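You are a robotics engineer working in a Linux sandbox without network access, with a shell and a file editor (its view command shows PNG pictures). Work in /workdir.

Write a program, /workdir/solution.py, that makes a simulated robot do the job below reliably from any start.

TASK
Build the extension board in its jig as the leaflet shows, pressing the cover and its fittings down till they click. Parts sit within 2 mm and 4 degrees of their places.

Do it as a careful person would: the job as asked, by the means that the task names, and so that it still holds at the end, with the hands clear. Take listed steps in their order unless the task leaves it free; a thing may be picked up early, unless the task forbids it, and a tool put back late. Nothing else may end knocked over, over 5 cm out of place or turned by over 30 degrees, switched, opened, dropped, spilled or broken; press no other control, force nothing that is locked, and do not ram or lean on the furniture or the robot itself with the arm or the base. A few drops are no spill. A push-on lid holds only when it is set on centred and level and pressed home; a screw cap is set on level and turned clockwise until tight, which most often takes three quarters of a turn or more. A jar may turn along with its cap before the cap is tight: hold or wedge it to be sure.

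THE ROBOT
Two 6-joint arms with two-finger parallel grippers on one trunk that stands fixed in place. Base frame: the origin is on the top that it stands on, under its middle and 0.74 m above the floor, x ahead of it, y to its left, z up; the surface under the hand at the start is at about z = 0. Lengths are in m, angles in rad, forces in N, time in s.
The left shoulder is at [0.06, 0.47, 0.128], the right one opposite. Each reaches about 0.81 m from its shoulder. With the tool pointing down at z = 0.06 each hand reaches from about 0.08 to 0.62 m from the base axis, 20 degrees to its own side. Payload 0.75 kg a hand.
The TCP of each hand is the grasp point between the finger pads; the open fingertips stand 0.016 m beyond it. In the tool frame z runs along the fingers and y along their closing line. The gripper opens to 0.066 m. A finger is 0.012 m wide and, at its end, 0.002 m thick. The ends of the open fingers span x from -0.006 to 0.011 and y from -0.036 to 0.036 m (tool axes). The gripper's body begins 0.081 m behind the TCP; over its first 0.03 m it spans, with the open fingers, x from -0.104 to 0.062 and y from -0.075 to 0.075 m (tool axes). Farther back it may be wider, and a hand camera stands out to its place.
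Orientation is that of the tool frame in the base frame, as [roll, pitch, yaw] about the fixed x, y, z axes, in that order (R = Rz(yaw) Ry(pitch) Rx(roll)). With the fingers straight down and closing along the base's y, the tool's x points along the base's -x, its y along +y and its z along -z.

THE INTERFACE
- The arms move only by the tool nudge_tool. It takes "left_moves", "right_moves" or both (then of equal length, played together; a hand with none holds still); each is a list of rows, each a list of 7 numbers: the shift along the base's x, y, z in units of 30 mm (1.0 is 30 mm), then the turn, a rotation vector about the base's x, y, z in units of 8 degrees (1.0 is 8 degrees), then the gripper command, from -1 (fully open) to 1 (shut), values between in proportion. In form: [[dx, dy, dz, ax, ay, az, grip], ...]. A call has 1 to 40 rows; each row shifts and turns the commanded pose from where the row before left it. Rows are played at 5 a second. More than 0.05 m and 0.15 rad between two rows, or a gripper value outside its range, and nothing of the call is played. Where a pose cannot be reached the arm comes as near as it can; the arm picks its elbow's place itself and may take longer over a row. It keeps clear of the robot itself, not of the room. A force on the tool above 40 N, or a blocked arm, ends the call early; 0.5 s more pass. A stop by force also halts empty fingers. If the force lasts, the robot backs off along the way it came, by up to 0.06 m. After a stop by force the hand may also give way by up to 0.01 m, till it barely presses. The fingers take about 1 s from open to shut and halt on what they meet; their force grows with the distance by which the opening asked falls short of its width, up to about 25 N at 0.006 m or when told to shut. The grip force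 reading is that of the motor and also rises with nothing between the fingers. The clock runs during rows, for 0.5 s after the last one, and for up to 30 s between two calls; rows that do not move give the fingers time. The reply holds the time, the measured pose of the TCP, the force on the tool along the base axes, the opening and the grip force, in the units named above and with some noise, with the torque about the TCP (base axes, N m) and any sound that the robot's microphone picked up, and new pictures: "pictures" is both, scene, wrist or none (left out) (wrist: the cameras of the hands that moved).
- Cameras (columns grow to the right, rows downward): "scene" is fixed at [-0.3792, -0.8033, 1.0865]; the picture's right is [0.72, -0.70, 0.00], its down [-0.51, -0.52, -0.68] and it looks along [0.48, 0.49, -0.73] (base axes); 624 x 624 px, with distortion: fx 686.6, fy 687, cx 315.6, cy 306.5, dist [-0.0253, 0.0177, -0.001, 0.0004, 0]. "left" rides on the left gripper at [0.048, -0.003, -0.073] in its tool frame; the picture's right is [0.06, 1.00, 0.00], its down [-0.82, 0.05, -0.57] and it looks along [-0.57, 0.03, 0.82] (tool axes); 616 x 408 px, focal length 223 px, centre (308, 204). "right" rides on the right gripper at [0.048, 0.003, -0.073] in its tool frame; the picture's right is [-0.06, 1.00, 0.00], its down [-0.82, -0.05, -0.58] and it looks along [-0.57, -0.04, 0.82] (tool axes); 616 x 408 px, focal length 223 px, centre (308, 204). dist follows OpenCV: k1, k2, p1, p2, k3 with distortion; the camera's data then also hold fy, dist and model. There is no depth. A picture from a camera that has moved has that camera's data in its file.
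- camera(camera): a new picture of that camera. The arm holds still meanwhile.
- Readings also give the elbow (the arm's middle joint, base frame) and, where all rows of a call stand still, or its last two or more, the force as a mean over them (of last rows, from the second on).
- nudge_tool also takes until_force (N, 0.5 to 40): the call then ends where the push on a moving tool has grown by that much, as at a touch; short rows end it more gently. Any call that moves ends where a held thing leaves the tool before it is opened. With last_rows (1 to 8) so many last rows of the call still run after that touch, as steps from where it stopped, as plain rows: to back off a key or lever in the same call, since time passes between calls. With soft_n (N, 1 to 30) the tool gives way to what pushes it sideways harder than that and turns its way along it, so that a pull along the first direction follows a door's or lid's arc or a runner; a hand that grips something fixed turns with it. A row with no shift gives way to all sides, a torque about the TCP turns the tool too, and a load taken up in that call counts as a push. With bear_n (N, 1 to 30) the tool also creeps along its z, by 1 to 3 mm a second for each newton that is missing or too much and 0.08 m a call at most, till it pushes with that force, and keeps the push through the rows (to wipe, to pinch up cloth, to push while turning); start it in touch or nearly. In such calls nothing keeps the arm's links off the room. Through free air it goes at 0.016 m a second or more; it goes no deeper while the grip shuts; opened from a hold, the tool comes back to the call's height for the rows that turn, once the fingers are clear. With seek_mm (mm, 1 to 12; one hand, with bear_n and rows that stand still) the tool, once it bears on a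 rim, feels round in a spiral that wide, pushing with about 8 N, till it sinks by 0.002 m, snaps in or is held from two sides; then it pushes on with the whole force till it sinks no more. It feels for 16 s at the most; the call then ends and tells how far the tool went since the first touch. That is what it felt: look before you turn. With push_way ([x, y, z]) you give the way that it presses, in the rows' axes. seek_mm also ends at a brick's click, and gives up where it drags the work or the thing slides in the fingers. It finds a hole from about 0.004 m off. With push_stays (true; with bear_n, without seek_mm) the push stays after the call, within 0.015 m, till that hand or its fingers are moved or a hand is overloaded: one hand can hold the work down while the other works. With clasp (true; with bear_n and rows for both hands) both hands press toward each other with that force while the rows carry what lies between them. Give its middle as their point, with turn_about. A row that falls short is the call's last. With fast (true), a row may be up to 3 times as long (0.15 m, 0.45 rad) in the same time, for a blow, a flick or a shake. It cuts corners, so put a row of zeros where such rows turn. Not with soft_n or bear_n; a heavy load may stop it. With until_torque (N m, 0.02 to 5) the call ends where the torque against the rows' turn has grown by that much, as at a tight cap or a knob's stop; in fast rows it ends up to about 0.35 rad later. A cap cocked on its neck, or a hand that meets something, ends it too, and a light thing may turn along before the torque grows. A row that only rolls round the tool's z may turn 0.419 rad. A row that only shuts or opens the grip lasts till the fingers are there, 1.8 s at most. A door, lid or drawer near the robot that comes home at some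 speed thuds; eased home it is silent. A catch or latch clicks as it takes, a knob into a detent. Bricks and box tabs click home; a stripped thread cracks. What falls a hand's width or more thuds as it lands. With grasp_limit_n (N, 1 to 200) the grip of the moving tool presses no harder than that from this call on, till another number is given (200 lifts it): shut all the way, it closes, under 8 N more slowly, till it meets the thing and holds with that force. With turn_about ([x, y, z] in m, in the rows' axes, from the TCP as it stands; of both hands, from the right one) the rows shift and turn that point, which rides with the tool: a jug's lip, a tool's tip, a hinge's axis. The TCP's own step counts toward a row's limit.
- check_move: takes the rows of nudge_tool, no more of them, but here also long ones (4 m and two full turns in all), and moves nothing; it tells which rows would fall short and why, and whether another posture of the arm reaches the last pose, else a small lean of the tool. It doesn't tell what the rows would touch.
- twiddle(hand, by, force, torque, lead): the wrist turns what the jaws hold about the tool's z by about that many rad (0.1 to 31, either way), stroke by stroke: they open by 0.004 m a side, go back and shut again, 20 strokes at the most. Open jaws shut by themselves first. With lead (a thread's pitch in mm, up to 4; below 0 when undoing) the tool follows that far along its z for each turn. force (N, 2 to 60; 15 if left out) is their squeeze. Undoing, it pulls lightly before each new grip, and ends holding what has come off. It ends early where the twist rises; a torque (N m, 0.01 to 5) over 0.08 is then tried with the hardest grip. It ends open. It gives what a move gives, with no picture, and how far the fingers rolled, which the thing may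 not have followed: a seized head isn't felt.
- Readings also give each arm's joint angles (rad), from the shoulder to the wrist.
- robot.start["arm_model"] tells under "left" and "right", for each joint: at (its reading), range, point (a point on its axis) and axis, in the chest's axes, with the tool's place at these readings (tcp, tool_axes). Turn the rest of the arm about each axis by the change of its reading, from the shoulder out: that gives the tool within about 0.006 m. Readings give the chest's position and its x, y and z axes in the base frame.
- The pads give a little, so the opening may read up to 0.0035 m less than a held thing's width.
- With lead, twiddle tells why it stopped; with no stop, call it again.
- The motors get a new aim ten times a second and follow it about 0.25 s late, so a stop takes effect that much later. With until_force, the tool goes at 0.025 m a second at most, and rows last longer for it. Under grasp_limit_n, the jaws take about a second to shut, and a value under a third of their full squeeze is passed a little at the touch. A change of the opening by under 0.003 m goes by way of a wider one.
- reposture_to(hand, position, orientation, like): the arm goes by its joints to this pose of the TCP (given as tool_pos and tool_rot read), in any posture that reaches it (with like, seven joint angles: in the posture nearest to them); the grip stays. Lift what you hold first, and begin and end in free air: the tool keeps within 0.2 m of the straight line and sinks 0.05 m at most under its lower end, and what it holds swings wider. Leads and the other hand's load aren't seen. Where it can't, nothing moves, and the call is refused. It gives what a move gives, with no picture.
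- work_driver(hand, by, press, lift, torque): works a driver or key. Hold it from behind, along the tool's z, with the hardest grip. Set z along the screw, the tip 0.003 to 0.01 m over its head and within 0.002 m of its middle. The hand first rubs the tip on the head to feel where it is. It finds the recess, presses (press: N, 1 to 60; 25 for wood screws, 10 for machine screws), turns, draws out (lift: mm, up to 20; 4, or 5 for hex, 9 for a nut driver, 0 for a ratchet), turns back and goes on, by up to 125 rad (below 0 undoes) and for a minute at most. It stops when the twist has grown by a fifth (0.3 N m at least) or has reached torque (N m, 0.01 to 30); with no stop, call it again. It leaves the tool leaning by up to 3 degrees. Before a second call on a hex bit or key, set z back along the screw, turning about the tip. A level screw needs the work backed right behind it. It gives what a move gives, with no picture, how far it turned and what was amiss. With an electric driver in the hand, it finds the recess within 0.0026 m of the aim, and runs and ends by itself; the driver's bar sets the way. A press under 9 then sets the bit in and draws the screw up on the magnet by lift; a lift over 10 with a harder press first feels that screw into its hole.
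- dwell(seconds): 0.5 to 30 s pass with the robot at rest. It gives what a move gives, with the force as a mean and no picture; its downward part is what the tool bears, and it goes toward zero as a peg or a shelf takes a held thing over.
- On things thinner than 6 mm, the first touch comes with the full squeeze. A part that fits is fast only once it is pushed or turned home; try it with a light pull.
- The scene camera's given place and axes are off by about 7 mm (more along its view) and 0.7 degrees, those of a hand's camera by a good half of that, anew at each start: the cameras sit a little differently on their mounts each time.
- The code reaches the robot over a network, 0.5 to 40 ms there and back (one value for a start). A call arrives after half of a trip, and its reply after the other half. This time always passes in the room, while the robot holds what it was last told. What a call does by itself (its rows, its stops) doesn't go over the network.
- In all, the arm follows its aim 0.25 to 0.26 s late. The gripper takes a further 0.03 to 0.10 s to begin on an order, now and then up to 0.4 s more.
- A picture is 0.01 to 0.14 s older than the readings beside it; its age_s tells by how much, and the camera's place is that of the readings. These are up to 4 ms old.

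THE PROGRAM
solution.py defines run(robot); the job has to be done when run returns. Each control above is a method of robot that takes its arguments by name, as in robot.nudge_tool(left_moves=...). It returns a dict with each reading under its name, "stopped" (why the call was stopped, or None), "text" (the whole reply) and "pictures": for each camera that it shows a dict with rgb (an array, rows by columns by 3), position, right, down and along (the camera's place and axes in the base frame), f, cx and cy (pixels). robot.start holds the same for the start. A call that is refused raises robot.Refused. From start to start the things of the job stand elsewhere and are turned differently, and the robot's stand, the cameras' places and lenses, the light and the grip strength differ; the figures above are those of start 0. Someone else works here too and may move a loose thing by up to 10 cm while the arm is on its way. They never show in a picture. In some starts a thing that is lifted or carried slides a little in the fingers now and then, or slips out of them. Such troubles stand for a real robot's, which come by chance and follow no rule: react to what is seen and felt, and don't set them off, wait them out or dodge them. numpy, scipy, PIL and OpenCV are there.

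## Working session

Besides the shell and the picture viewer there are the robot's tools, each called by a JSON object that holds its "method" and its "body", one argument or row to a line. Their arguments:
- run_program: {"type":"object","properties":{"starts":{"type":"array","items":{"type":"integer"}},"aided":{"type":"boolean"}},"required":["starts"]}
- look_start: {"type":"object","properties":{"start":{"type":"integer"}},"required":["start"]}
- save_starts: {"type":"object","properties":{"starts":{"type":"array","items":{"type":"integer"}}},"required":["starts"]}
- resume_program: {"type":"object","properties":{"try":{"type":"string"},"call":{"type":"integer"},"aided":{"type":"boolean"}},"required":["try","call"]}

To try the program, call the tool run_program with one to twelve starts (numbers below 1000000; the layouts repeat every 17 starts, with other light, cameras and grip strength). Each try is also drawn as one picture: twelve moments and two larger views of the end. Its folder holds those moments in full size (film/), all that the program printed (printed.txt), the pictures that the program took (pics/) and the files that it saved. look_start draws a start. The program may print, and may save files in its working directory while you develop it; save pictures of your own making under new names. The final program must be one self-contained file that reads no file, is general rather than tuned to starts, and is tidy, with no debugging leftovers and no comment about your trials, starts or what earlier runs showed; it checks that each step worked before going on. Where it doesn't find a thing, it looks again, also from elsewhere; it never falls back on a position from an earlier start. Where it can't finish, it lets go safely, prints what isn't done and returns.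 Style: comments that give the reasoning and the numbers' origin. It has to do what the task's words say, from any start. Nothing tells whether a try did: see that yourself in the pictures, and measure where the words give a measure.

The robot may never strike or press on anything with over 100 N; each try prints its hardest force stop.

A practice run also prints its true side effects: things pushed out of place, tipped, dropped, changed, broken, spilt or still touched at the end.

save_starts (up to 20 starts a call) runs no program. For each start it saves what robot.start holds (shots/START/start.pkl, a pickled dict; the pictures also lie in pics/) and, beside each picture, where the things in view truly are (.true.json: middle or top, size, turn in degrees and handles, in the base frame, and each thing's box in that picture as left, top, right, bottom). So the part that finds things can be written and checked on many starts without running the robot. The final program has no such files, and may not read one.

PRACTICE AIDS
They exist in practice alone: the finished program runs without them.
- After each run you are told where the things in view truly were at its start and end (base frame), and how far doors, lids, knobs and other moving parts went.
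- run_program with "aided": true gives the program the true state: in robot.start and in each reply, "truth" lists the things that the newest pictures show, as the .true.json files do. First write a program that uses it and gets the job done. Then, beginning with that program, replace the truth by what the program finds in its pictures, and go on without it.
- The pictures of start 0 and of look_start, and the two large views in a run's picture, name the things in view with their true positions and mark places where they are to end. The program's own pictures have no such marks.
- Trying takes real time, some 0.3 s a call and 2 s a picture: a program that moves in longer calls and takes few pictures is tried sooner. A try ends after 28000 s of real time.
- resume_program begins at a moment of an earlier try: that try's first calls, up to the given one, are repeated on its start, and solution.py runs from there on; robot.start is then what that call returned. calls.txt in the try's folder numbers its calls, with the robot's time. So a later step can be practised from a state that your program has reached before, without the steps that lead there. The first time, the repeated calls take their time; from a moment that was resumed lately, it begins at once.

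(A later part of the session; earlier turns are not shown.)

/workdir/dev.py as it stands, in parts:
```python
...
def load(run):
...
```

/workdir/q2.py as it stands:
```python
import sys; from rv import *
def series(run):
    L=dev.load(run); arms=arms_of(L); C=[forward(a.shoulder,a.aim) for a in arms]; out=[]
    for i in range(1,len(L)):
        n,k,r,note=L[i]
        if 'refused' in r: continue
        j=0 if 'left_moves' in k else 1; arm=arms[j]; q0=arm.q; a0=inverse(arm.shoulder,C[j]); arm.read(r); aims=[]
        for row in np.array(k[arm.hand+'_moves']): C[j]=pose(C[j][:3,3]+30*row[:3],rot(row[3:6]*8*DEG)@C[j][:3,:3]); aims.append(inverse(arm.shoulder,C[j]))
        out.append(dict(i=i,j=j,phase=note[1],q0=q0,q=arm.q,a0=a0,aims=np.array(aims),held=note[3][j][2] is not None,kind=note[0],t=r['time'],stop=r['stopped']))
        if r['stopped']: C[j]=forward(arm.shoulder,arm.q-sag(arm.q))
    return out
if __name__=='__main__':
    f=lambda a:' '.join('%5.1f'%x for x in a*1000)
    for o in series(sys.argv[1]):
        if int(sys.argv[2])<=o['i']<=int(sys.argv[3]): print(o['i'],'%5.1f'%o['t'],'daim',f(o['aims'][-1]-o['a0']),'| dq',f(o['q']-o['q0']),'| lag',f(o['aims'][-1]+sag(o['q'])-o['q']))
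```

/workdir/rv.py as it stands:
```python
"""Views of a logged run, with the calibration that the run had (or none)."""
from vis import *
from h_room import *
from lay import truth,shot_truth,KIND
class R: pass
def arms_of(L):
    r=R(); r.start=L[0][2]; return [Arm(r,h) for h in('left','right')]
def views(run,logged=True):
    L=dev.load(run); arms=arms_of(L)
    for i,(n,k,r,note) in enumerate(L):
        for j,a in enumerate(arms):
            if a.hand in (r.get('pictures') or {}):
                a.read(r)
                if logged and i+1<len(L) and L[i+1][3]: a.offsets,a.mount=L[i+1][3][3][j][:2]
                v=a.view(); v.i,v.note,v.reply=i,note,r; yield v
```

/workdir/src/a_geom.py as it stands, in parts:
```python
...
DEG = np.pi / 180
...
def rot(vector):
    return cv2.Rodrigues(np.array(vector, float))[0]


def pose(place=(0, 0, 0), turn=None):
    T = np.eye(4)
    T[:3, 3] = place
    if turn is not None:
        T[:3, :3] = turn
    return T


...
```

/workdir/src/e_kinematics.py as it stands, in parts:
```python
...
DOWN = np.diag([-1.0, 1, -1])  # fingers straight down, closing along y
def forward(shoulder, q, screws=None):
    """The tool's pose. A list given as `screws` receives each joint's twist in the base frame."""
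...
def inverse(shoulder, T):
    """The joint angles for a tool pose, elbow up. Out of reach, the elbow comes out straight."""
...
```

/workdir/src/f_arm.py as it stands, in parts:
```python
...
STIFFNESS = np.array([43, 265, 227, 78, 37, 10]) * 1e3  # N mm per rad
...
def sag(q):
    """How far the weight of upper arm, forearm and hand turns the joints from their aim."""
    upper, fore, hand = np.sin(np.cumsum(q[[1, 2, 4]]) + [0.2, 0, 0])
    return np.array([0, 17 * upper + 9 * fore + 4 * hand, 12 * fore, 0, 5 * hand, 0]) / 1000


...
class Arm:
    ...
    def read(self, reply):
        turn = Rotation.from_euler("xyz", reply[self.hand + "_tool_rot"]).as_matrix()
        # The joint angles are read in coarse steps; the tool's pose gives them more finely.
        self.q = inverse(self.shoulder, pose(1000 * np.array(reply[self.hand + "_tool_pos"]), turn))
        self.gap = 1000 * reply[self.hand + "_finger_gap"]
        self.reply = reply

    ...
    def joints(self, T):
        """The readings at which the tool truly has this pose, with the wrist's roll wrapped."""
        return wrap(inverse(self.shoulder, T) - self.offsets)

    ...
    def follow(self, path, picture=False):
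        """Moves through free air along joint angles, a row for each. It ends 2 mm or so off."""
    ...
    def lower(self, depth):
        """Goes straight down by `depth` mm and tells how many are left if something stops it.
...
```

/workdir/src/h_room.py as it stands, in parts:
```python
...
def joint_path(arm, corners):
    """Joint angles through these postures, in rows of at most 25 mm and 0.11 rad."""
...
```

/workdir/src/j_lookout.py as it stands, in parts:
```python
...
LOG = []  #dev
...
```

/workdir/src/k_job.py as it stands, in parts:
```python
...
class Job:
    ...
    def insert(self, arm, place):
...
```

View /workdir/v/a.png

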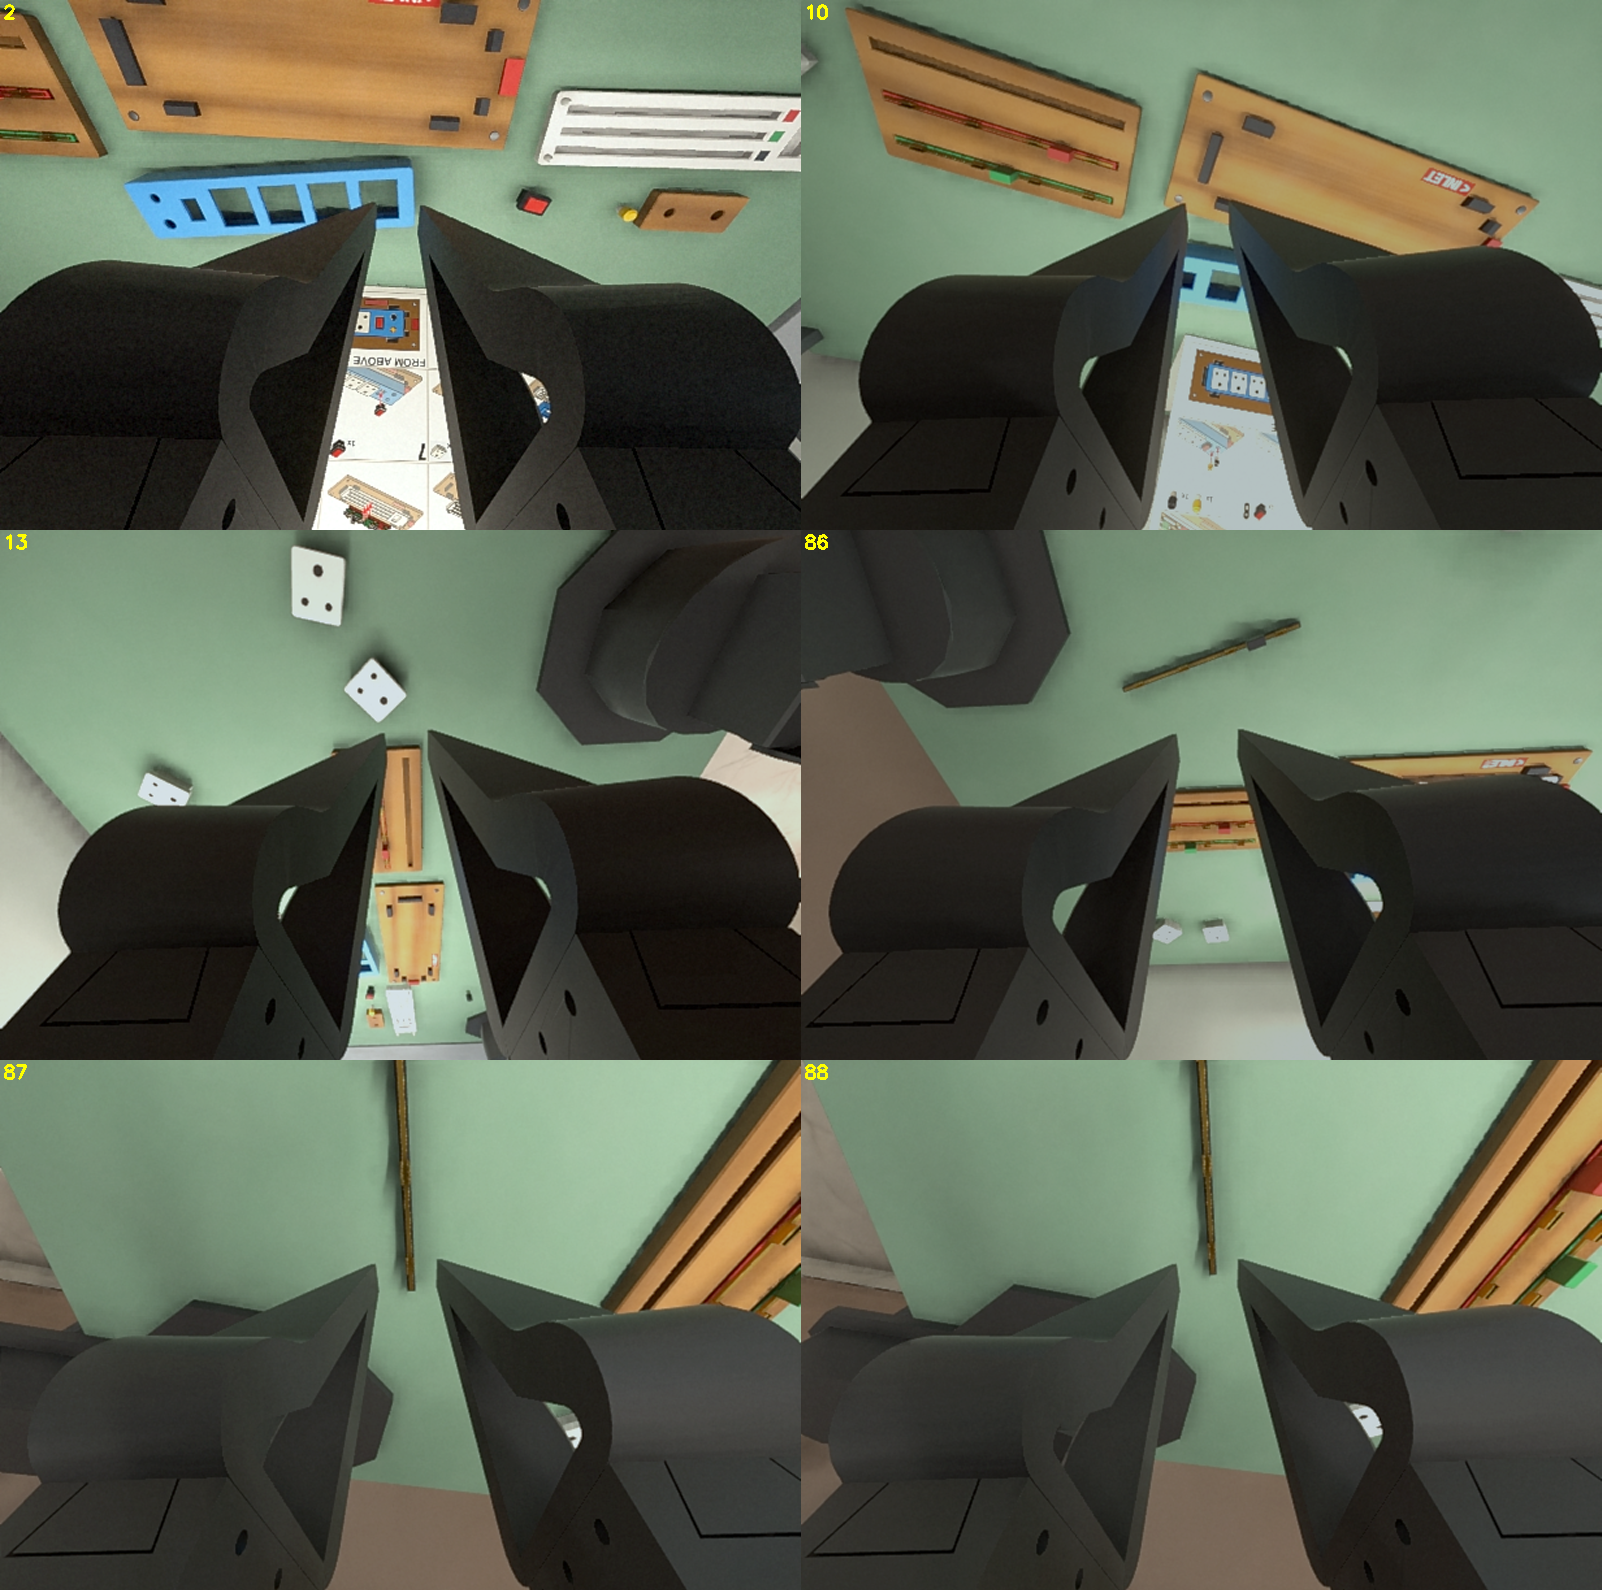

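```bash
cd /workdir && export OMP_NUM_THREADS=1 OPENBLAS_NUM_THREADS=1; python q2.py 017_start20 37 80; python - <<'EOF'
from rv import *
L=dev.load('017_start20')
print(np.array(L[43][1]['left_moves']).round(3)); print(L[43][2]['text'][:900])
EOF
```

```text
37 167.8 daim -667.5 617.8 -967.6   9.7 351.1 -651.9 | dq -661.9 603.3 -953.4   6.6 338.5 -645.0 | lag  -1.3   9.2 -18.4  -2.1  16.4  -0.2
38 170.2 daim   9.3  17.3  54.7   2.2 -63.0  15.5 | dq   2.1  13.3  39.4   0.1 -54.9  11.5 | lag   5.9  13.3  -3.4  -0.1   8.3   3.7
39 172.3 daim   1.0   3.6  -4.8   2.0   2.6  -1.8 | dq   5.4   8.5  -9.6   0.2   3.3   3.3 | lag   1.4   8.5   1.4   1.7   7.6  -1.4
40 174.4 daim  -2.8  -2.3   1.9   1.8   0.3  -4.1 | dq  -7.1   1.9  -1.9   7.9   3.7  -9.5 | lag   5.8   4.3   5.2  -4.4   4.2   4.0
41 175.2 daim   0.0   0.0   0.0   0.0   0.0   0.0 | dq   0.1  -0.2   0.7   0.0  -0.5   0.1 | lag   5.7   4.5   4.5  -4.4   4.7   3.9
42 177.6 daim   1.8  -0.1   8.3  -3.3 -11.2   2.0 | dq   2.6   0.6   1.6  -6.2  -4.7   0.5 | lag   4.9   3.8  11.1  -1.5  -1.8   5.5
43 179.8 daim   0.0  -1.4   5.0   0.9  -4.8   1.8 | dq  -0.3   0.6  13.0  -0.4 -14.5   2.9 | lag   5.2   1.7   3.1  -0.1   7.8   4.4
44 181.9 daim   0.2  -1.7  -4.3   1.2   5.3  -0.2 | dq   3.4   0.4  -8.0   1.2  11.6   1.9 | lag   2.0  -0.3   6.9  -0.1   1.5   2.3
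45 184.0 daim  -2.1  -2.0   1.5   0.4  -2.8  -1.6 | dq  -1.7  -1.1   0.1  -0.1   0.9  -1.6 | lag   1.6  -1.3   8.2   0.4  -2.2   2.3
46 186.1 daim  -1.0  -1.3   1.4   0.4  -3.5  -0.4 | dq  -1.5   0.6  -0.9  -1.1  -3.8  -0.1 | lag   2.1  -3.2  10.4   1.9  -1.9   2.0
47 188.3 daim   0.1  -1.7   2.0   1.2  -0.8  -0.3 | dq  -0.4  -1.0  11.6   0.3 -14.2   0.6 | lag   2.6  -4.0   0.7   2.8  11.4   1.1
48 190.4 daim   0.4  -0.9  -6.4   1.0   9.2  -0.7 | dq   0.7  -7.1  -0.6   1.1   9.5   2.3 | lag   2.3   2.2  -5.1   2.7  11.2  -2.0
49 192.1 daim   0.0   6.8   9.0  -0.0 -15.7   0.0 | dq   0.4  -1.0   6.9  -0.0 -16.2   0.6 | lag   1.8  10.0  -3.1   2.7  11.7  -2.5
50 192.8 daim   0.0   0.0   0.0   0.0   0.0   0.0 | dq  -0.3   1.0  -1.5   1.0   2.2  -0.6 | lag   2.1   8.9  -1.6   1.7   9.5  -1.9
51 193.9 daim   0.2 -43.1 -33.7   0.9  30.4   1.2 | dq  -0.0 -17.1 -14.2   9.1  24.2   0.3 | lag   2.4 -17.2 -21.0  -6.5  15.8  -1.0
52 196.1 daim  -0.3  38.6  14.5  -3.4  -3.9  -3.6 | dq  -0.4  12.7  -2.2  -6.8  -1.2  -8.5 | lag   2.5   8.8  -4.3  -3.1  13.1   3.9
53 198.2 daim   0.1   4.4  -0.8  -2.1   1.6   3.4 | dq  -2.4   4.3  -4.8  -1.2   6.8  -0.1 | lag   5.0   8.9  -0.3  -4.0   7.8   7.5
54 198.9 daim   0.0   0.0   0.0   0.0   0.0   0.0 | dq   0.1  -0.2   0.7   0.0  -0.5   0.1 | lag   4.9   9.1  -1.0  -4.0   8.4   7.4
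55 201.3 daim   1.8   1.6  12.3  -1.4 -17.6   4.2 | dq   1.6   6.8   4.3  -0.3 -11.9   6.7 | lag   5.1   3.9   7.1  -5.1   2.7   4.8
56 203.5 daim   0.6  -3.0   5.7  -1.1  -4.4  -0.8 | dq   2.9  -0.9  10.8  -4.7  -9.7   0.4 | lag   2.9   1.7   1.9  -1.5   8.0   3.6
57 205.6 daim  -1.4  -2.3  -2.0   2.2   2.4  -1.1 | dq  -3.7  -1.4   3.3   0.5   1.2  -3.0 | lag   5.3   0.9  -3.4   0.2   9.2   5.5
58 207.7 daim   1.3  -1.2  -4.4   1.8   1.6   1.0 | dq   2.9   0.8  -3.8   1.1   4.8   1.5 | lag   3.7  -1.1  -4.0   0.9   6.0   5.0
59 209.8 daim  -0.7  -1.8  -1.7   1.1  -1.8  -0.0 | dq   0.4  -0.6  -0.8   6.7  -7.7  -1.5 | lag   2.5  -2.2  -4.9  -4.6  12.0   6.5
60 211.9 daim  -1.1  -1.4  -1.1  -3.6   3.7   0.9 | dq  -3.3  -3.1  -2.2  -5.6   6.0   0.5 | lag   4.7  -0.5  -3.7  -2.6   9.7   6.9
61 214.1 daim   1.2   0.7   0.7   0.4  -0.6   0.7 | dq   4.2   0.1  -2.6  -0.4   1.7   4.3 | lag   1.7   0.1  -0.4  -1.8   7.4   3.3
62 215.8 daim   0.0   6.7   9.0  -0.0 -15.7   0.1 | dq   0.9  -0.6  11.9  -0.3 -18.0   1.1 | lag   0.9   7.4  -3.3  -1.5   9.7   2.3
63 217.1 daim   0.0   3.5   4.4  -0.0  -7.9   0.1 | dq  -0.4   2.1   2.3   0.3  -7.9  -0.5 | lag   1.3   8.9  -1.2  -1.8   9.7   2.8
64 218.2 daim  -0.0   2.0   2.4  -0.0  -4.3   0.0 | dq   0.0   0.3   0.3  -0.0  -0.5   0.0 | lag   1.3  10.6   0.9  -1.9   5.9   2.8
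65 218.9 daim   0.0   0.0   0.0   0.0   0.0   0.0 | dq   0.4  -1.1   2.3  -1.0  -2.9   2.7 | lag   0.9  11.6  -1.4  -0.8   8.9   0.1
66 220.1 daim   1.6 -47.1 -32.0  -1.3  28.8   4.3 | dq  -0.5 -17.7 -11.7   0.2  23.6  -0.7 | lag   2.9 -17.9 -21.5  -2.3  14.2   5.1
67 222.2 daim  -3.1  33.8  13.6   1.9   5.9  -6.6 | dq  -2.7   8.3  -4.9   1.4   7.3  -3.2 | lag   2.5   7.7  -3.0  -1.9  12.7   1.7
68 224.3 daim  -0.1   4.1  -0.3   0.2   2.5  -2.0 | dq  -0.9   3.7  -2.4  -0.6   5.8  -0.8 | lag   3.3   8.1  -1.0  -1.0   9.4   0.5
69 225.0 daim   0.0   0.0   0.0   0.0   0.0   0.0 | dq   0.1  -0.1   0.8   0.0  -0.8   0.1 | lag   3.2   8.2  -1.8  -1.0  10.1   0.4
70 227.4 daim   2.5  -0.3  15.5  -1.5 -23.5   0.3 | dq   2.0  -1.1  21.3   0.4 -29.6  -6.9 | lag   3.8   9.0  -7.6  -2.9  16.3   7.6
71 229.6 daim   0.5   1.3  -4.6  -1.1   4.5   4.5 | dq   0.3   1.5  -5.2   0.4   8.2  11.1 | lag   3.9   8.8  -7.0  -4.4  12.6   1.0
72 231.7 daim   0.3   0.2  -0.9  -1.4  -1.2  -3.3 | dq   0.8   0.8  -9.2  -1.2   6.6  -7.9 | lag   3.4   8.2   1.3  -4.7   4.8   5.6
73 233.8 daim  -0.3  -0.4   5.7  -0.6  -5.9   2.3 | dq  -0.6   0.0   7.4  -0.0  -7.4  -0.5 | lag   3.7   7.8  -0.5  -5.2   6.3   8.5
74 235.5 daim   0.0   7.0   8.5  -0.1 -15.6   0.2 | dq  -0.6   4.5   9.6   0.1 -22.1  -0.5 | lag   4.3  10.4  -1.6  -5.4  12.9   9.1
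75 237.0 daim   0.0   6.0   6.7  -0.0 -12.7   0.1 | dq  -0.7   5.6   3.0  -1.9  -7.7   2.9 | lag   5.0  10.8   2.1  -3.6   7.9   6.3
76 238.0 daim   0.0   1.8   1.9  -0.0  -3.7   0.0 | dq   0.0   0.1   2.2  -0.5  -3.3   0.2 | lag   5.0  12.4   1.7  -3.1   7.5   6.1
77 238.9 daim  -0.0   0.9   1.0  -0.0  -1.9   0.0 | dq   0.0   0.1   0.1  -0.0  -0.3   0.0 | lag   5.0  13.2   2.5  -3.1   5.8   6.2
78 239.8 daim   0.0   0.8   0.8  -0.0  -1.6   0.0 | dq   0.0   0.0   0.0   0.0   0.0   0.0 | lag   5.0  14.0   3.4  -3.1   4.2   6.2
79 240.7 daim   0.0   0.8   0.8  -0.0  -1.6   0.0 | dq   0.1  -3.1   5.5  -0.2  -6.9   0.2 | lag   4.9  17.9  -1.4  -2.9   9.5   6.0
80 241.4 daim   0.0   0.0   0.0   0.0   0.0   0.0 | dq   0.0   0.0   0.0   0.0   0.0   0.0 | lag   4.9  17.9  -1.4  -2.9   9.5   6.0
[[-0.24 -0.12  0.48 -0.01 -0.01 -0.01  1.  ]
 [ 0.    0.    0.    0.    0.    0.    1.  ]
 [ 0.08  0.04 -0.17  0.    0.    0.    1.  ]
 [ 0.06  0.03 -0.12 -0.   -0.    0.    1.  ]
 [ 0.05  0.03 -0.11 -0.   -0.   -0.    1.  ]
 [ 0.03  0.02 -0.07  0.    0.   -0.    1.  ]
 [ 0.02  0.01 -0.04  0.    0.    0.    1.  ]
 [ 0.    0.    0.    0.    0.    0.    1.  ]]
time: 179.8
left_tool_pos: [0.3025, 0.0282, 0.0333]
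left_tool_rot: [-3.122, -0.024, 1.572]
left_contact_force: [1.7, -5.7, 1.5]
left_torque: [0.31, 0.02, 0.13]
left_finger_gap: 0.057
left_grasp_force: 32.5
left_joint angles: [1.066, 0.641, 0.0, 1.269, 0.005, 1.264, -0.504]
left_elbow: [0.17, 0.271, 0.333]
right_tool_pos: [0.2986, -0.4797, 0.2021]
right_tool_rot: [-3.117, 0.033, -3.087]
right_contact_force: [1.1, 0.1, -0.7]
right_torque: [-0.01, -0.03, -0.07]
right_finger_gap: 0.0141
right_grasp_force: 0.1
right_joint angles: [-0.021, -0.417, 0.0, 2.07, -0.023, 1.454, -0.073]
right_elbow: [-0.007, -0.4691, 0.4261]
left joints allow a turn about the tool's z of: [2.443, -3.491]
chest position: [-0.0001, 0.0, 0.128]
chest axes: [[1.0, 0.0, 0.0], [0.0, 1.0, 0.0], [0.0, 0.0, 1.0]]
```

```bash
cd /workdir && export OMP_NUM_THREADS=1 OPENBLAS_NUM_THREADS=1; cat > q3.py <<'EOF'
"""Repeat error of consecutive home_in tries, and of lower() steps."""
import sys; from rv import *
def series(run):
    L=dev.load(run); arms=arms_of(L); C=[forward(a.shoulder,a.aim) for a in arms]; out=[]
    for i in range(1,len(L)):
        n,k,r,note=L[i]
        if 'refused' in r: continue
        if n!='nudge_tool': continue
        j=0 if 'left_moves' in k else 1; arm=arms[j]; q0=arm.q; a0=inverse(arm.shoulder,C[j]); arm.read(r); aims=[]
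        rows=np.array(k[arm.hand+'_moves'])
        for row in rows: C[j]=pose(C[j][:3,3]+30*row[:3],rot(row[3:6]*8*DEG)@C[j][:3,:3]); aims.append(inverse(arm.shoulder,C[j]))
        home=len(rows)==8 and abs(rows[2,2]+.165)<.01
        low=np.abs(rows[:,[0,1,3,4,5]]).max()<1e-6 and rows[0,2]<0
        out.append(dict(i=i,j=j,phase=note[1],q0=q0,q=arm.q,a0=a0,aims=np.array(aims),held=note[3][j][2] is not None,kind=note[0],t=r['time'],stop=r['stopped'],home=home,low=low,rows=rows,r=r,arm=arm))
        if r['stopped']: C[j]=forward(arm.shoulder,arm.q-sag(arm.q))
    return out
if __name__=='__main__':
  f=lambda a:' '.join('%5.1f'%x for x in a*1000)
  for run in sys.argv[1:]:
    S=series(run)
    for j in (0,1):
      for held in (False,True):
        E=np.array([o['q']-o['q0']-(o['aims'][-1]-o['a0']) for p,o in zip(S,S[1:]) if o['home'] and p['home'] and o['j']==j and o['held']==held and np.abs(o['aims'][-1]-o['a0'])[:5].max()<.03])
        if len(E): print(run,j,held,'n',len(E),'rms',f(np.sqrt((E**2).mean(0))),'corr e,w %.2f'%(np.corrcoef(E[:,2],E[:,4])[0,1] if len(E)>2 else 0))
    for o in S:
        if o['low'] and not o['held'] and o['i']<90: print('   low',o['i'],'%.1f'%(o['rows'][:,2].sum()*30),'daim',f((o['aims'][-1]-o['a0'])[[1,2,4]]),'dq',f(o['q']-o['q0']))
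EOF
python q3.py 017_start17 017_start18 017_start19 017_start20 2>&1 | cut -c1-130
```

```text
017_start17 0 True n 1 rms   1.8   0.1   4.8   4.5   4.5   2.9 corr e,w 0.00
017_start17 1 False n 35 rms   3.8   4.4   2.8   5.3   6.9   8.7 corr e,w -0.65
017_start17 1 True n 2 rms   2.1   0.9   1.7   3.4   3.7   3.7 corr e,w 0.00
   low 36 -6.0 daim  14.0   8.2 -22.2 dq   2.2  12.7   9.3  -1.4 -20.5   3.0
   low 37 -5.9 daim  14.2   7.7 -21.9 dq   0.1  15.1   7.8   0.7 -25.0  -0.4
   low 38 -6.2 daim  15.4   7.6 -23.1 dq   0.4  12.6   9.0   0.1 -21.6   0.2
   low 39 -3.9 daim   9.8   4.5 -14.3 dq   0.6  11.0   1.7   0.1 -12.7   0.4
   low 58 -6.0 daim  14.2   8.9 -23.1 dq   0.9  13.9  12.3   0.0 -26.2   0.8
   low 59 -5.6 daim  13.6   7.9 -21.6 dq  -0.0  15.4   9.5  -2.2 -23.8   1.4
   low 84 -6.0 daim  15.6   7.3 -22.8 dq  -0.1   8.5   8.3  -0.2 -16.8   0.2
   low 85 -4.4 daim  11.8   5.1 -16.8 dq   0.2  11.5   4.9  -0.3 -17.4   0.6
   low 86 -4.4 daim  12.0   4.8 -16.8 dq   0.6   3.3   2.5  -0.7 -11.7   1.2
   low 87 -1.5 daim   4.1   1.6  -5.7 dq  -1.2   0.3   0.1   2.4  -2.5  -2.6
017_start18 0 True n 5 rms   1.4   2.1   6.5   1.1   5.8   1.5 corr e,w -0.99
017_start18 1 False n 35 rms   2.5   8.0   6.2   5.7   9.2   8.0 corr e,w -0.70
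017_start18 1 True n 2 rms   1.9   0.8   4.5   2.0   5.9   4.1 corr e,w 0.00
   low 20 -6.0 daim  13.7   8.1 -21.8 dq   1.3  14.6   7.5   0.5 -22.1   0.5
   low 21 -6.2 daim  14.5   7.9 -22.4 dq   1.0   9.2   9.9   0.5 -19.1   0.2
   low 22 -5.0 daim  12.2   6.2 -18.4 dq   1.0  16.7   4.1   0.6 -20.8   0.2
   low 23 -4.8 daim  11.9   5.6 -17.6 dq  -0.1  12.5   5.7  -0.2 -17.4  -0.4
   low 45 -6.0 daim  12.2   8.2 -20.3 dq   0.3  11.8   9.4  -0.2 -21.3   0.7
   low 46 -5.5 daim  11.4   7.1 -18.5 dq  -0.3  13.0   8.9   1.4 -20.3  -0.8
   low 71 -6.0 daim  14.0   5.0 -19.0 dq  -0.1   0.1   2.2  -1.2 -14.3   1.0
   low 85 -6.0 daim  15.5   3.4 -18.8 dq   0.2   3.1   2.3  -0.9 -12.5  -1.1
   low 86 -1.7 daim   4.4   0.9  -5.2 dq   1.0  -0.6   0.4  -2.1  -5.9   2.4
017_start19 0 True n 1 rms   1.1   2.8   5.7   1.8   5.5   1.4 corr e,w 0.00
017_start19 1 False n 5 rms   2.0   2.2   5.1   0.9   3.7   4.1 corr e,w -0.82
017_start19 1 True n 30 rms   1.9   2.3   4.2   1.8   3.2   2.6 corr e,w -0.92
   low 30 -6.0 daim  16.1   9.1 -25.2 dq   5.1  16.4   8.8  -1.4 -25.8   4.6
   low 31 -6.0 daim  16.7   8.7 -25.3 dq   2.4  15.7  10.7   1.6 -26.5   0.1
   low 32 -6.2 daim  17.9   8.5 -26.4 dq  -0.4  17.7   5.6   1.5 -23.2  -1.6
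   low 33 -4.0 daim  11.9   5.2 -17.1 dq  -0.8  12.3   4.3   1.1 -16.5  -2.4
   low 42 -6.0 daim  13.5   8.1 -21.5 dq   2.2  14.3   6.0   1.1 -20.4   2.4
   low 43 -5.7 daim  13.2   7.3 -20.5 dq  -0.4  14.2   4.3   0.1 -17.9  -0.4
   low 44 -5.3 daim  12.6   6.5 -19.0 dq   0.2  12.1  10.0   1.3 -22.1   0.2
   low 45 -5.1 daim  12.4   5.9 -18.3 dq   0.6  13.2   4.6   1.1 -17.9   0.9
   low 64 -6.0 daim  14.7   8.7 -23.3 dq   2.6  15.0   7.4  -0.1 -21.3   4.8
   low 65 -5.5 daim  13.9   7.6 -21.3 dq  -0.9  16.8   5.9   2.2 -22.7  -2.2
017_start20 0 True n 19 rms   2.1   2.4   4.6   2.3   5.3   3.1 corr e,w -0.84
   low 31 -6.0 daim  13.4   8.1 -21.5 dq   1.3  15.9   5.4  -0.1 -21.2   1.6
   low 32 -6.1 daim  14.0   7.8 -21.8 dq  -1.9  10.3   8.1   0.9 -20.2  -2.3
   low 33 -5.0 daim  11.8   6.1 -17.9 dq   1.5  12.0   4.7  -1.2 -14.8   2.3
   low 34 -4.7 daim  11.4   5.5 -16.9 dq   0.9  17.0   4.6  -1.3 -19.8   1.9
```

```bash
cd /workdir && cat x11.py | head -50
```

```text
import sys,pickle; sys.path.insert(0,'/workdir/src'); sys.path.insert(0,'/workdir')
import f_arm
from h_room import *
def sag(q):
    upper, fore, hand = np.sin(np.cumsum(q[[1, 2, 4]]) + [0.2, 0, 0])
    return np.array([0, 17 * upper + 9 * fore + 4 * hand, 12 * fore, 0, 5 * hand, 0]) / 1000
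def friction(q): return np.array([3.5,3,5,2,1.5,6])/1000+np.abs(sag(q))*[0,.48,.27,0,0,0]
f_arm.sag=sag
class A(Arm):
    def follow(self,path,picture=False):
        aims,before=[],self.q
        for q in path:
            self.slack=np.where(np.abs(q-before)>.002,np.sign(q-before),self.slack)
            aims.append(q-sag(q)+self.slack*friction(q)); before=q
        self.play(aims,1+picture,picture)
    def approach(self,C,V):
        q=inverse(self.shoulder,C); radial=(C[:3,3]-self.shoulder)*[1,1,0]; tang=np.cross(Z,radial)
        if V['joint']:
            back=(2*friction(q)+.004)*[1,1,1,0,-1,1]
            aims=[q-back,q-back]+[q-back*s for s in (.7,.45,.25,.1,0)]
        else:
            aims=[inverse(self.shoulder,pose(Z*z-tang*t/1000)@C) for z,t in V['way']]
        self.play(aims,1)
def run(robot):
    arms=[A(robot,h) for h in('left','right')]; LOG=[]; rnd=np.random.default_rng(1)
    for a in arms: a.aim=inverse(a.shoulder,pose(forward(a.shoulder,a.aim)[:3,3],DOWN))
    w1=[(15,16),(15,16),(10,11),(6,7),(3,3.5),(1,1),(0,0)]; w2=[(15,16),(15,16),(11,8),(7,2),(4,0),(2,0),(.7,0),(0,0)]
    VS=[dict(joint=1,tilt=1),dict(joint=0,tilt=1,way=w1),dict(joint=0,tilt=0,way=w1),dict(joint=0,tilt=0,way=w2)]
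    P=FINGERTIP+[0,0,12]
    try:
        for t in range(48):
            a=arms[t%2]; v=t//2%len(VS); V=VS[v]
            G=pose((rnd.uniform(200,400),a.side*rnd.uniform(90,330),130),rot(Z*rnd.uniform(-1.2,1.2))@DOWN)
            a.follow(joint_path(a,[a.q,a.joints(raised(G,35))])); a.move(raised(G,3)); E=[]
            err=lambda:np.r_[carry(a.tool,P)-carry(G,P),rotvec(a.tool[:3,:3]@G[:3,:3].T)*1e3]
            q=a.joints(G); C=forward(a.shoulder,q-sag(q)+friction(q)*[1,1,1,0,-1,1])
            for k in range(5):
                a.approach(C,V); e=err(); E.append(e); g=1 if k==0 else .7
                w=e[3:]/1e3*([1,1,1] if V['tilt'] or k==0 else [0,0,1]); at=carry(C,P)
                if k<4: C=pose(at-g*e[:3],rot(-g*w))@pose(-at)@C
            F=[]
            for zs in ((1,2,3),(5,7,9)):
                a.play([inverse(a.shoulder,raised(C,-z)) for z in zs],1); F.append(err())
            LOG.append((v,np.array(E),np.array(F)))
    finally: pickle.dump(LOG,open('log.pkl','wb'))
```

```bash
cd /workdir && export OMP_NUM_THREADS=1 OPENBLAS_NUM_THREADS=1; cat x12.py; python x12.py 016_start5 2>&1 | tail -30; python - <<'EOF'
from q3 import *
S=series('017_start20')
for o in S:
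    if 41<=o['i']<=48:
        a=o['arm']; ja=np.array(o['r']['left_joint angles']); print(o['i'],ja[[0,1,3,4,5,6]],(o['q']*1000).round(1),o['r']['left_contact_force'],o['r']['left_torque'])
EOF
```

```text
import pickle,sys,numpy as np
np.set_printoptions(precision=2,suppress=True,linewidth=200)
L=pickle.load(open(f'runs/{sys.argv[1]}/log.pkl','rb')); rms=lambda a:np.sqrt((a**2).mean(0))
for v in sorted({l[0] for l in L}):
    l=[x for x in L if x[0]==v]; F=np.array([x[2] for x in l]); E=np.array([x[1] for x in l]); n=lambda a:np.hypot(a[...,0],a[...,1])
    print(v,'lateral',rms(n(E)),'z',rms(E[...,2]),'tilt',rms(n(E[...,3:])),'yaw',rms(E[...,5]),'\n   drift',rms(n(F-E[:,-1:])),'max',n(F-E[:,-1:]).max(0),'yaw',rms((F-E[:,-1:])[...,5]),'z',(F-E[:,-1:])[...,2].mean(0),'first mean z',E[:,0,2].mean().round(2))
for i in sys.argv[2:]: print(L[int(i)][0]); print(L[int(i)][1]); print(L[int(i)][2])
0 lateral [1.2  0.61 0.68 0.68 0.65] z [2.64 0.58 0.65 0.61 0.49] tilt [4.1  3.17 2.96 2.77 2.75] yaw [9.36 2.73 3.76 3.05 3.93] 
   drift [0.73 0.64] max [1.21 1.17] yaw [1.22 1.22] z [-2.68 -8.67] first mean z -2.3
1 lateral [1.13 0.52 0.44 0.6  0.5 ] z [2.5  1.31 0.96 0.46 0.99] tilt [3.91 4.83 2.97 2.71 3.34] yaw [10.    2.09  2.4   1.46  1.36] 
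   drift [0.37 0.61] max [0.82 1.41] yaw [0.29 0.5 ] z [-2.39 -7.51] first mean z -2.11
2 lateral [1.12 0.65 0.57 0.62 0.7 ] z [2.39 0.9  0.58 0.57 0.61] tilt [5.25 3.37 3.77 4.05 4.04] yaw [8.98 2.81 2.9  3.03 3.08] 
   drift [0.54 0.71] max [1.18 1.49] yaw [0.29 0.41] z [-2.55 -8.25] first mean z -2.05
3 lateral [1.39 0.71 0.61 0.46 0.43] z [2.26 1.41 1.05 0.5  0.5 ] tilt [4.21 3.99 4.14 4.19 4.05] yaw [10.39  3.59  2.05  3.36  2.23] 
   drift [0.4 0.5] max [0.78 0.78] yaw [2.18 2.18] z [-2.26 -7.73] first mean z -1.85
41 [ 1.07  0.64  1.25  0.    1.28 -0.5 ] [-1068.9   640.2  1254.1     0.8  1281.1   501.2] [-0.8, -0.6, 2.0] [0.05, 0.08, 0.03]
42 [ 1.07  0.64  1.25  0.01  1.28 -0.5 ] [-1066.3   640.8  1255.8    -5.4  1276.4   501.7] [0.2, -0.8, 1.0] [0.06, 0.07, 0.06]
43 [ 1.07  0.64  1.27  0.01  1.26 -0.5 ] [-1066.6   641.4  1268.8    -5.9  1261.9   504.6] [1.7, -5.7, 1.5] [0.31, 0.02, 0.13]
44 [ 1.06  0.64  1.26  0.01  1.27 -0.51] [-1063.2   641.8  1260.8    -4.7  1273.5   506.5] [0.2, -1.5, -0.6] [0.06, 0.09, 0.09]
45 [ 1.06  0.64  1.26  0.01  1.27 -0.51] [-1064.9   640.7  1260.9    -4.7  1274.4   504.9] [-0.3, -0.3, -0.3] [0.06, 0.07, 0.06]
46 [ 1.07  0.64  1.26  0.01  1.27 -0.5 ] [-1066.4   641.4  1260.     -5.9  1270.7   504.8] [0.9, -3.4, 1.5] [0.04, 0.06, 0.11]
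47 [ 1.07  0.64  1.27  0.    1.26 -0.51] [-1066.8   640.3  1271.7    -5.5  1256.5   505.4] [3.3, -7.6, 1.1] [0.35, 0.06, 0.11]
48 [ 1.07  0.63  1.27  0.    1.26 -0.51] [-1066.1   633.2  1271.1    -4.4  1265.9   507.7] [0.8, -4.9, 0.3] [0.06, 0.1, 0.08]
```

```bash
cd /workdir && export OMP_NUM_THREADS=1 OPENBLAS_NUM_THREADS=1; python - <<'EOF'
from q3 import *
f=lambda a:' '.join('%5.1f'%x for x in a*1000)
S=series('017_start20')
for o in S:
    if 38<=o['i']<=61 or 30<=o['i']<=34:
        a=o['arm']; sc=[]; T=forward(a.shoulder,o['q'],sc); F=np.array(o['r']['left_contact_force']); M=np.array(o['r']['left_torque'])*1000
        tau=np.array(sc)@np.r_[F,M+np.cross(T[:3,3],F)]
        print(o['i'],'lag',f(o['aims'][-1]+sag(o['q'])-o['q']),'| torque Nm',f(-tau/1e6),'| /k',f(-tau/STIFFNESS))
EOF
```

```text
30 lag   3.8   1.0   1.3  -6.8  11.6   7.0 | torque Nm   0.4   0.6   0.4   0.2  -0.1   0.0 | /k   9.1   2.4   1.7   2.8  -3.9   3.2
31 lag   2.4  -1.4   3.9  -7.0  11.3   5.9 | torque Nm   0.0   1.0   0.7  -0.0  -0.2  -0.0 | /k   0.4   3.8   2.9  -0.6  -4.3  -1.7
32 lag   4.3   2.4   3.5  -8.2   9.7   8.6 | torque Nm   0.1   0.6   0.6   0.0  -0.0   0.0 | /k   2.4   2.4   2.5   0.4  -1.0   1.2
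33 lag   2.8   2.3   4.8  -7.3   6.6   6.7 | torque Nm  -0.1   0.9   0.8  -0.0   0.0   0.0 | /k  -1.9   3.5   3.6  -0.2   0.0   2.1
34 lag   1.9  -3.2   5.6  -6.2   9.5   5.2 | torque Nm   0.3   0.3  -0.1   0.2  -0.3   0.1 | /k   7.3   1.2  -0.4   2.6  -7.6   6.2
38 lag   5.9  13.3  -3.4  -0.1   8.3   3.7 | torque Nm   0.3   0.6   0.6   0.3   0.1   0.1 | /k   6.9   2.3   2.7   3.3   3.8  10.9
39 lag   1.4   8.5   1.4   1.7   7.6  -1.4 | torque Nm   0.5   1.3   0.9   0.3   0.1   0.1 | /k  11.2   4.8   4.1   4.5   2.2  12.9
40 lag   5.8   4.3   5.2  -4.4   4.2   4.0 | torque Nm   0.3   1.1   0.6   0.2  -0.1   0.1 | /k   6.1   4.0   2.6   2.3  -2.5   7.9
41 lag   5.7   4.5   4.5  -4.4   4.7   3.9 | torque Nm   0.5   0.9   0.5   0.2  -0.1   0.0 | /k  10.9   3.5   2.3   3.1  -1.8   2.8
42 lag   4.9   3.8  11.1  -1.5  -1.8   5.5 | torque Nm   0.0   0.5   0.4   0.1   0.1   0.1 | /k   1.1   1.9   1.9   1.2   1.8   5.9
43 lag   5.2   1.7   3.1  -0.1   7.8   4.4 | torque Nm   0.5   1.0   1.9   0.2   0.9   0.1 | /k  11.7   3.9   8.3   2.1  23.5  13.6
44 lag   2.0  -0.3   6.9  -0.1   1.5   2.3 | torque Nm   0.2  -0.3   0.2   0.2   0.2   0.1 | /k   4.4  -1.0   0.7   2.3   5.1   8.9
45 lag   1.6  -1.3   8.2   0.4  -2.2   2.3 | torque Nm   0.1  -0.2  -0.1   0.1  -0.1   0.1 | /k   3.4  -0.9  -0.6   1.6  -1.6   5.9
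46 lag   2.1  -3.2  10.4   1.9  -1.9   2.0 | torque Nm   0.3   1.0   1.4   0.2   0.6   0.1 | /k   7.4   3.8   6.0   3.0  16.4  10.9
47 lag   2.6  -4.0   0.7   2.8  11.4   1.1 | torque Nm   0.3   1.0   2.4   0.1   1.3   0.1 | /k   6.4   3.8  10.8   1.0  35.3  11.5
48 lag   2.3   2.2  -5.1   2.7  11.2  -2.0 | torque Nm   0.8   0.5   1.4   0.4   0.8   0.1 | /k  17.6   1.8   6.1   5.1  22.4   7.9
49 lag   1.8  10.0  -3.1   2.7  11.7  -2.5 | torque Nm  -0.2   1.0   0.9   0.0   0.2   0.1 | /k  -4.4   3.6   4.1   0.0   6.4   7.0
50 lag   2.1   8.9  -1.6   1.7   9.5  -1.9 | torque Nm  -0.3   1.0   0.6  -0.0   0.0   0.1 | /k  -6.6   3.6   2.8  -0.4   0.1   9.0
51 lag   2.4 -17.2 -21.0  -6.5  15.8  -1.0 | torque Nm   0.2  -2.4  -1.3   0.1   0.1  -0.0 | /k   5.6  -9.2  -5.5   1.5   4.0  -3.0
52 lag   2.5   8.8  -4.3  -3.1  13.1   3.9 | torque Nm   0.3   1.1   0.8   0.2   0.1   0.1 | /k   6.2   4.1   3.6   2.4   2.4   6.9
53 lag   5.0   8.9  -0.3  -4.0   7.8   7.5 | torque Nm   0.1   0.6   0.5   0.1   0.1   0.1 | /k   1.3   2.4   2.4   1.1   2.0  10.0
54 lag   4.9   9.1  -1.0  -4.0   8.4   7.4 | torque Nm   0.8   1.2   0.8   0.4   0.0   0.1 | /k  18.2   4.6   3.5   5.1   0.7   8.9
55 lag   5.1   3.9   7.1  -5.1   2.7   4.8 | torque Nm   0.2   1.4   0.9   0.2   0.0   0.1 | /k   4.0   5.4   4.0   2.6   0.7  10.9
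56 lag   2.9   1.7   1.9  -1.5   8.0   3.6 | torque Nm   0.0   0.7   0.3   0.1  -0.2   0.1 | /k   1.0   2.8   1.4   1.6  -6.0  14.1
57 lag   5.3   0.9  -3.4   0.2   9.2   5.5 | torque Nm   0.8   0.6   2.0   0.3   1.1   0.1 | /k  18.2   2.4   8.8   4.1  30.9   9.3
58 lag   3.7  -1.1  -4.0   0.9   6.0   5.0 | torque Nm   0.2   0.4   1.3   0.2   0.6   0.2 | /k   5.5   1.7   5.6   2.2  17.1  15.3
59 lag   2.5  -2.2  -4.9  -4.6  12.0   6.5 | torque Nm   0.2   0.2   1.1   0.2   0.7   0.1 | /k   5.5   0.6   4.7   2.8  20.0   9.9
60 lag   4.7  -0.5  -3.7  -2.6   9.7   6.9 | torque Nm  -0.0  -0.2   0.2   0.1   0.3   0.1 | /k  -0.5  -0.9   0.7   1.3   6.8  10.9
61 lag   1.7   0.1  -0.4  -1.8   7.4   3.3 | torque Nm  -0.2   0.6   1.3  -0.0   0.7   0.1 | /k  -4.6   2.4   5.7  -0.1  19.1  10.0
```

```bash
cd /workdir && cat > solution.py <<'EOF'
import sys,pickle; sys.path.insert(0,'/workdir/src'); sys.path.insert(0,'/workdir')
from h_room import *
def run(robot):
    a=Arm(robot,'left'); LOG=[]; rnd=np.random.default_rng(1)
    def call(rows,tag,grip):
        rows=[list(np.r_[np.array(r[:3])/30,np.array(r[3:] if len(r)>3 else [0,0,0])/(8*DEG),grip]) for r in rows]
        r=robot.nudge_tool(left_moves=rows,pictures='none'); a.read(r); LOG.append((tag,np.array(rows),a.q,r['left_contact_force'],r['left_torque'],r['time']))
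    try:
        G=pose((290,40,130),rot(-Z*1.57)@DOWN); a.follow(joint_path(a,[a.q,a.joints(G)]))
        back=np.array([-7,-3.6,15]); sh=np.diff([0,1,1,.67,.42,.2,.07,0,0])
        for tag,grip,ds,dr in (('same',-1,0,0),('same shut',1,0,0),('shift',1,1,0),('yaw',1,0,[0,0,.002]),('tilt',1,0,[.002,.002,0]),('both',1,1,.002)):
            for k in range(9):
                rows=np.c_[sh[:,None]*back,np.zeros((8,3))]; rows[0,:3]+=rnd.normal(size=3)*ds; rows[0,3:]+=rnd.normal(size=3)*dr
                call(rows,tag,grip)
        for k in range(40): call([[0,0,-.3],[0,0,0]],'z',1)
        for k in range(30): call([[.3,0,0],[0,0,0]],'x',1)
    finally: pickle.dump(LOG,open('log.pkl','wb'))
EOF
cat > x13.py <<'EOF'
import sys,pickle; from rv import *
S=np.array([60.,470,128])
for run in sys.argv[1:]:
    L=pickle.load(open(f'runs/{run}/log.pkl','rb')); C=forward(S,L[0][2]); out={}
    for tag,rows,q,F,M,t in L[1:]:
        for r in rows: C=pose(C[:3,3]+30*r[:3],rot(r[3:6]*8*DEG)@C[:3,:3])
        T=forward(S,q); out.setdefault(tag,[]).append(np.r_[(T-C)[:3,3],1000*(q-inverse(S,C))])
    print(run)
    for tag,E in out.items():
        E=np.array(E)
        if len(tag)>1: print(tag,'step rms',np.sqrt((np.diff(E,axis=0)**2).mean(0)).round(1),'z',E[:,2].round(1))
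        else: print(tag); print(E[:,:3].T.round(1))
EOF
```

```text
(no output)
```

{"method": "run_program", "body": {
  "starts": [20,5],
  "aided": true
}}

```text
start 20: the program ran to its end; ended at 182 s after 125 calls; force stops 0; side effects: none; picture: runs/018_start20/film.png
truly, at the start (base frame, m): white lower shell middle [0.333, 0.354, 0.011], turned -88.0 degrees; red contact strip middle [0.33, -0.275, 0.017], turned -90.0 degrees; green contact strip middle [0.363, -0.275, 0.017], turned -90.0 degrees; black contact strip middle [0.129, -0.244, 0.012], turned 106.0 degrees; terminal block middle [0.127, 0.169, 0.01], turned 163.0 degrees; blue cover middle [0.411, -0.019, 0.014], turned 96.0 degrees; socket insert middle [0.588, -0.245, 0.01], turned -81.0 degrees; socket insert middle [0.323, -0.439, 0.01], turned 41.0 degrees; socket insert middle [0.361, -0.522, 0.01], turned 166.0 degrees; socket insert middle [0.583, -0.335, 0.01], turned 47.0 degrees; switch module middle [0.401, 0.23, 0.011], turned 166.0 degrees; fuse holder middle [0.173, 0.264, 0.011], turned -30.0 degrees; pilot lens middle [0.408, 0.328, 0.01], turned 3.0 degrees; leaflet middle [0.621, 0.138, 0.133], turned -90.0 degrees; strip stand middle [0.33, -0.275, 0.006], turned -90.0 degrees; small parts stand middle [0.405, 0.395, 0.007], turned -90.0 degrees
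truly, at the end (base frame, m): white lower shell middle [0.333, 0.354, 0.011], turned -88.0 degrees; red contact strip middle [0.33, -0.275, 0.017], turned -90.0 degrees; green contact strip middle [0.363, -0.275, 0.017], turned -90.0 degrees; black contact strip middle [0.129, -0.244, 0.012], turned 106.0 degrees; terminal block middle [0.127, 0.169, 0.01], turned 163.0 degrees; blue cover middle [0.411, -0.019, 0.014], turned 96.0 degrees; socket insert middle [0.588, -0.245, 0.01], turned -81.0 degrees; socket insert middle [0.323, -0.439, 0.01], turned 41.0 degrees; socket insert middle [0.361, -0.522, 0.01], turned 166.0 degrees; socket insert middle [0.583, -0.335, 0.01], turned 47.0 degrees; switch module middle [0.401, 0.23, 0.011], turned 166.0 degrees; pilot lens middle [0.408, 0.328, 0.01], turned 3.0 degrees; strip stand middle [0.33, -0.275, 0.006], turned -90.0 degrees; leaflet middle [0.621, 0.138, 0.133], turned -90.0 degrees; small parts stand middle [0.405, 0.395, 0.007], turned -90.0 degrees

start 5: the program ran to its end; ended at 182 s after 125 calls; force stops 0; side effects: none; picture: runs/018_start5/film.png
truly, at the start (base frame, m): white lower shell middle [0.331, 0.301, 0.011], turned -93.0 degrees; red contact strip middle [0.134, -0.303, 0.012], turned 90.0 degrees; green contact strip middle [0.363, -0.375, 0.017], turned -90.0 degrees; black contact strip middle [0.421, -0.517, 0.012], turned 180.0 degrees; terminal block middle [0.519, 0.222, 0.01], turned -2.0 degrees; blue cover middle [0.429, -0.075, 0.014], turned 86.0 degrees; socket insert middle [0.545, -0.38, 0.01], turned 5.0 degrees; socket insert middle [0.434, -0.278, 0.01], turned -86.0 degrees; socket insert middle [0.451, -0.381, 0.01], turned 62.0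 degrees; socket insert middle [0.506, -0.564, 0.01], turned -86.0 degrees; switch module middle [0.199, 0.234, 0.011], turned -130.0 degrees; fuse holder middle [0.207, 0.136, 0.011], turned -52.0 degrees; pilot lens middle [0.524, 0.336, 0.01], turned -61.0 degrees; leaflet middle [0.601, -0.04, 0.133], turned -87.0 degrees; strip stand middle [0.33, -0.375, 0.006], turned -90.0 degrees; small parts stand middle [0.405, 0.295, 0.007], turned -90.0 degrees
truly, at the end (base frame, m): white lower shell middle [0.331, 0.301, 0.011], turned -93.0 degrees; red contact strip middle [0.134, -0.303, 0.012], turned 90.0 degrees; green contact strip middle [0.363, -0.375, 0.017], turned -90.0 degrees; black contact strip middle [0.421, -0.517, 0.012], turned 180.0 degrees; terminal block middle [0.519, 0.222, 0.01], turned -2.0 degrees; blue cover middle [0.429, -0.075, 0.014], turned 86.0 degrees; socket insert middle [0.545, -0.38, 0.01], turned 5.0 degrees; socket insert middle [0.434, -0.278, 0.01], turned -86.0 degrees; socket insert middle [0.451, -0.381, 0.01], turned 62.0 degrees; socket insert middle [0.506, -0.564, 0.01], turned -86.0 degrees; switch module middle [0.199, 0.234, 0.011], turned -130.0 degrees; fuse holder middle [0.207, 0.136, 0.011], turned -52.0 degrees; pilot lens middle [0.524, 0.336, 0.01], turned -61.0 degrees; small parts stand middle [0.405, 0.295, 0.007], turned -90.0 degrees; leaflet middle [0.601, -0.04, 0.133], turned -87.0 degrees; strip stand middle [0.33, -0.375, 0.006], turned -90.0 degrees
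```

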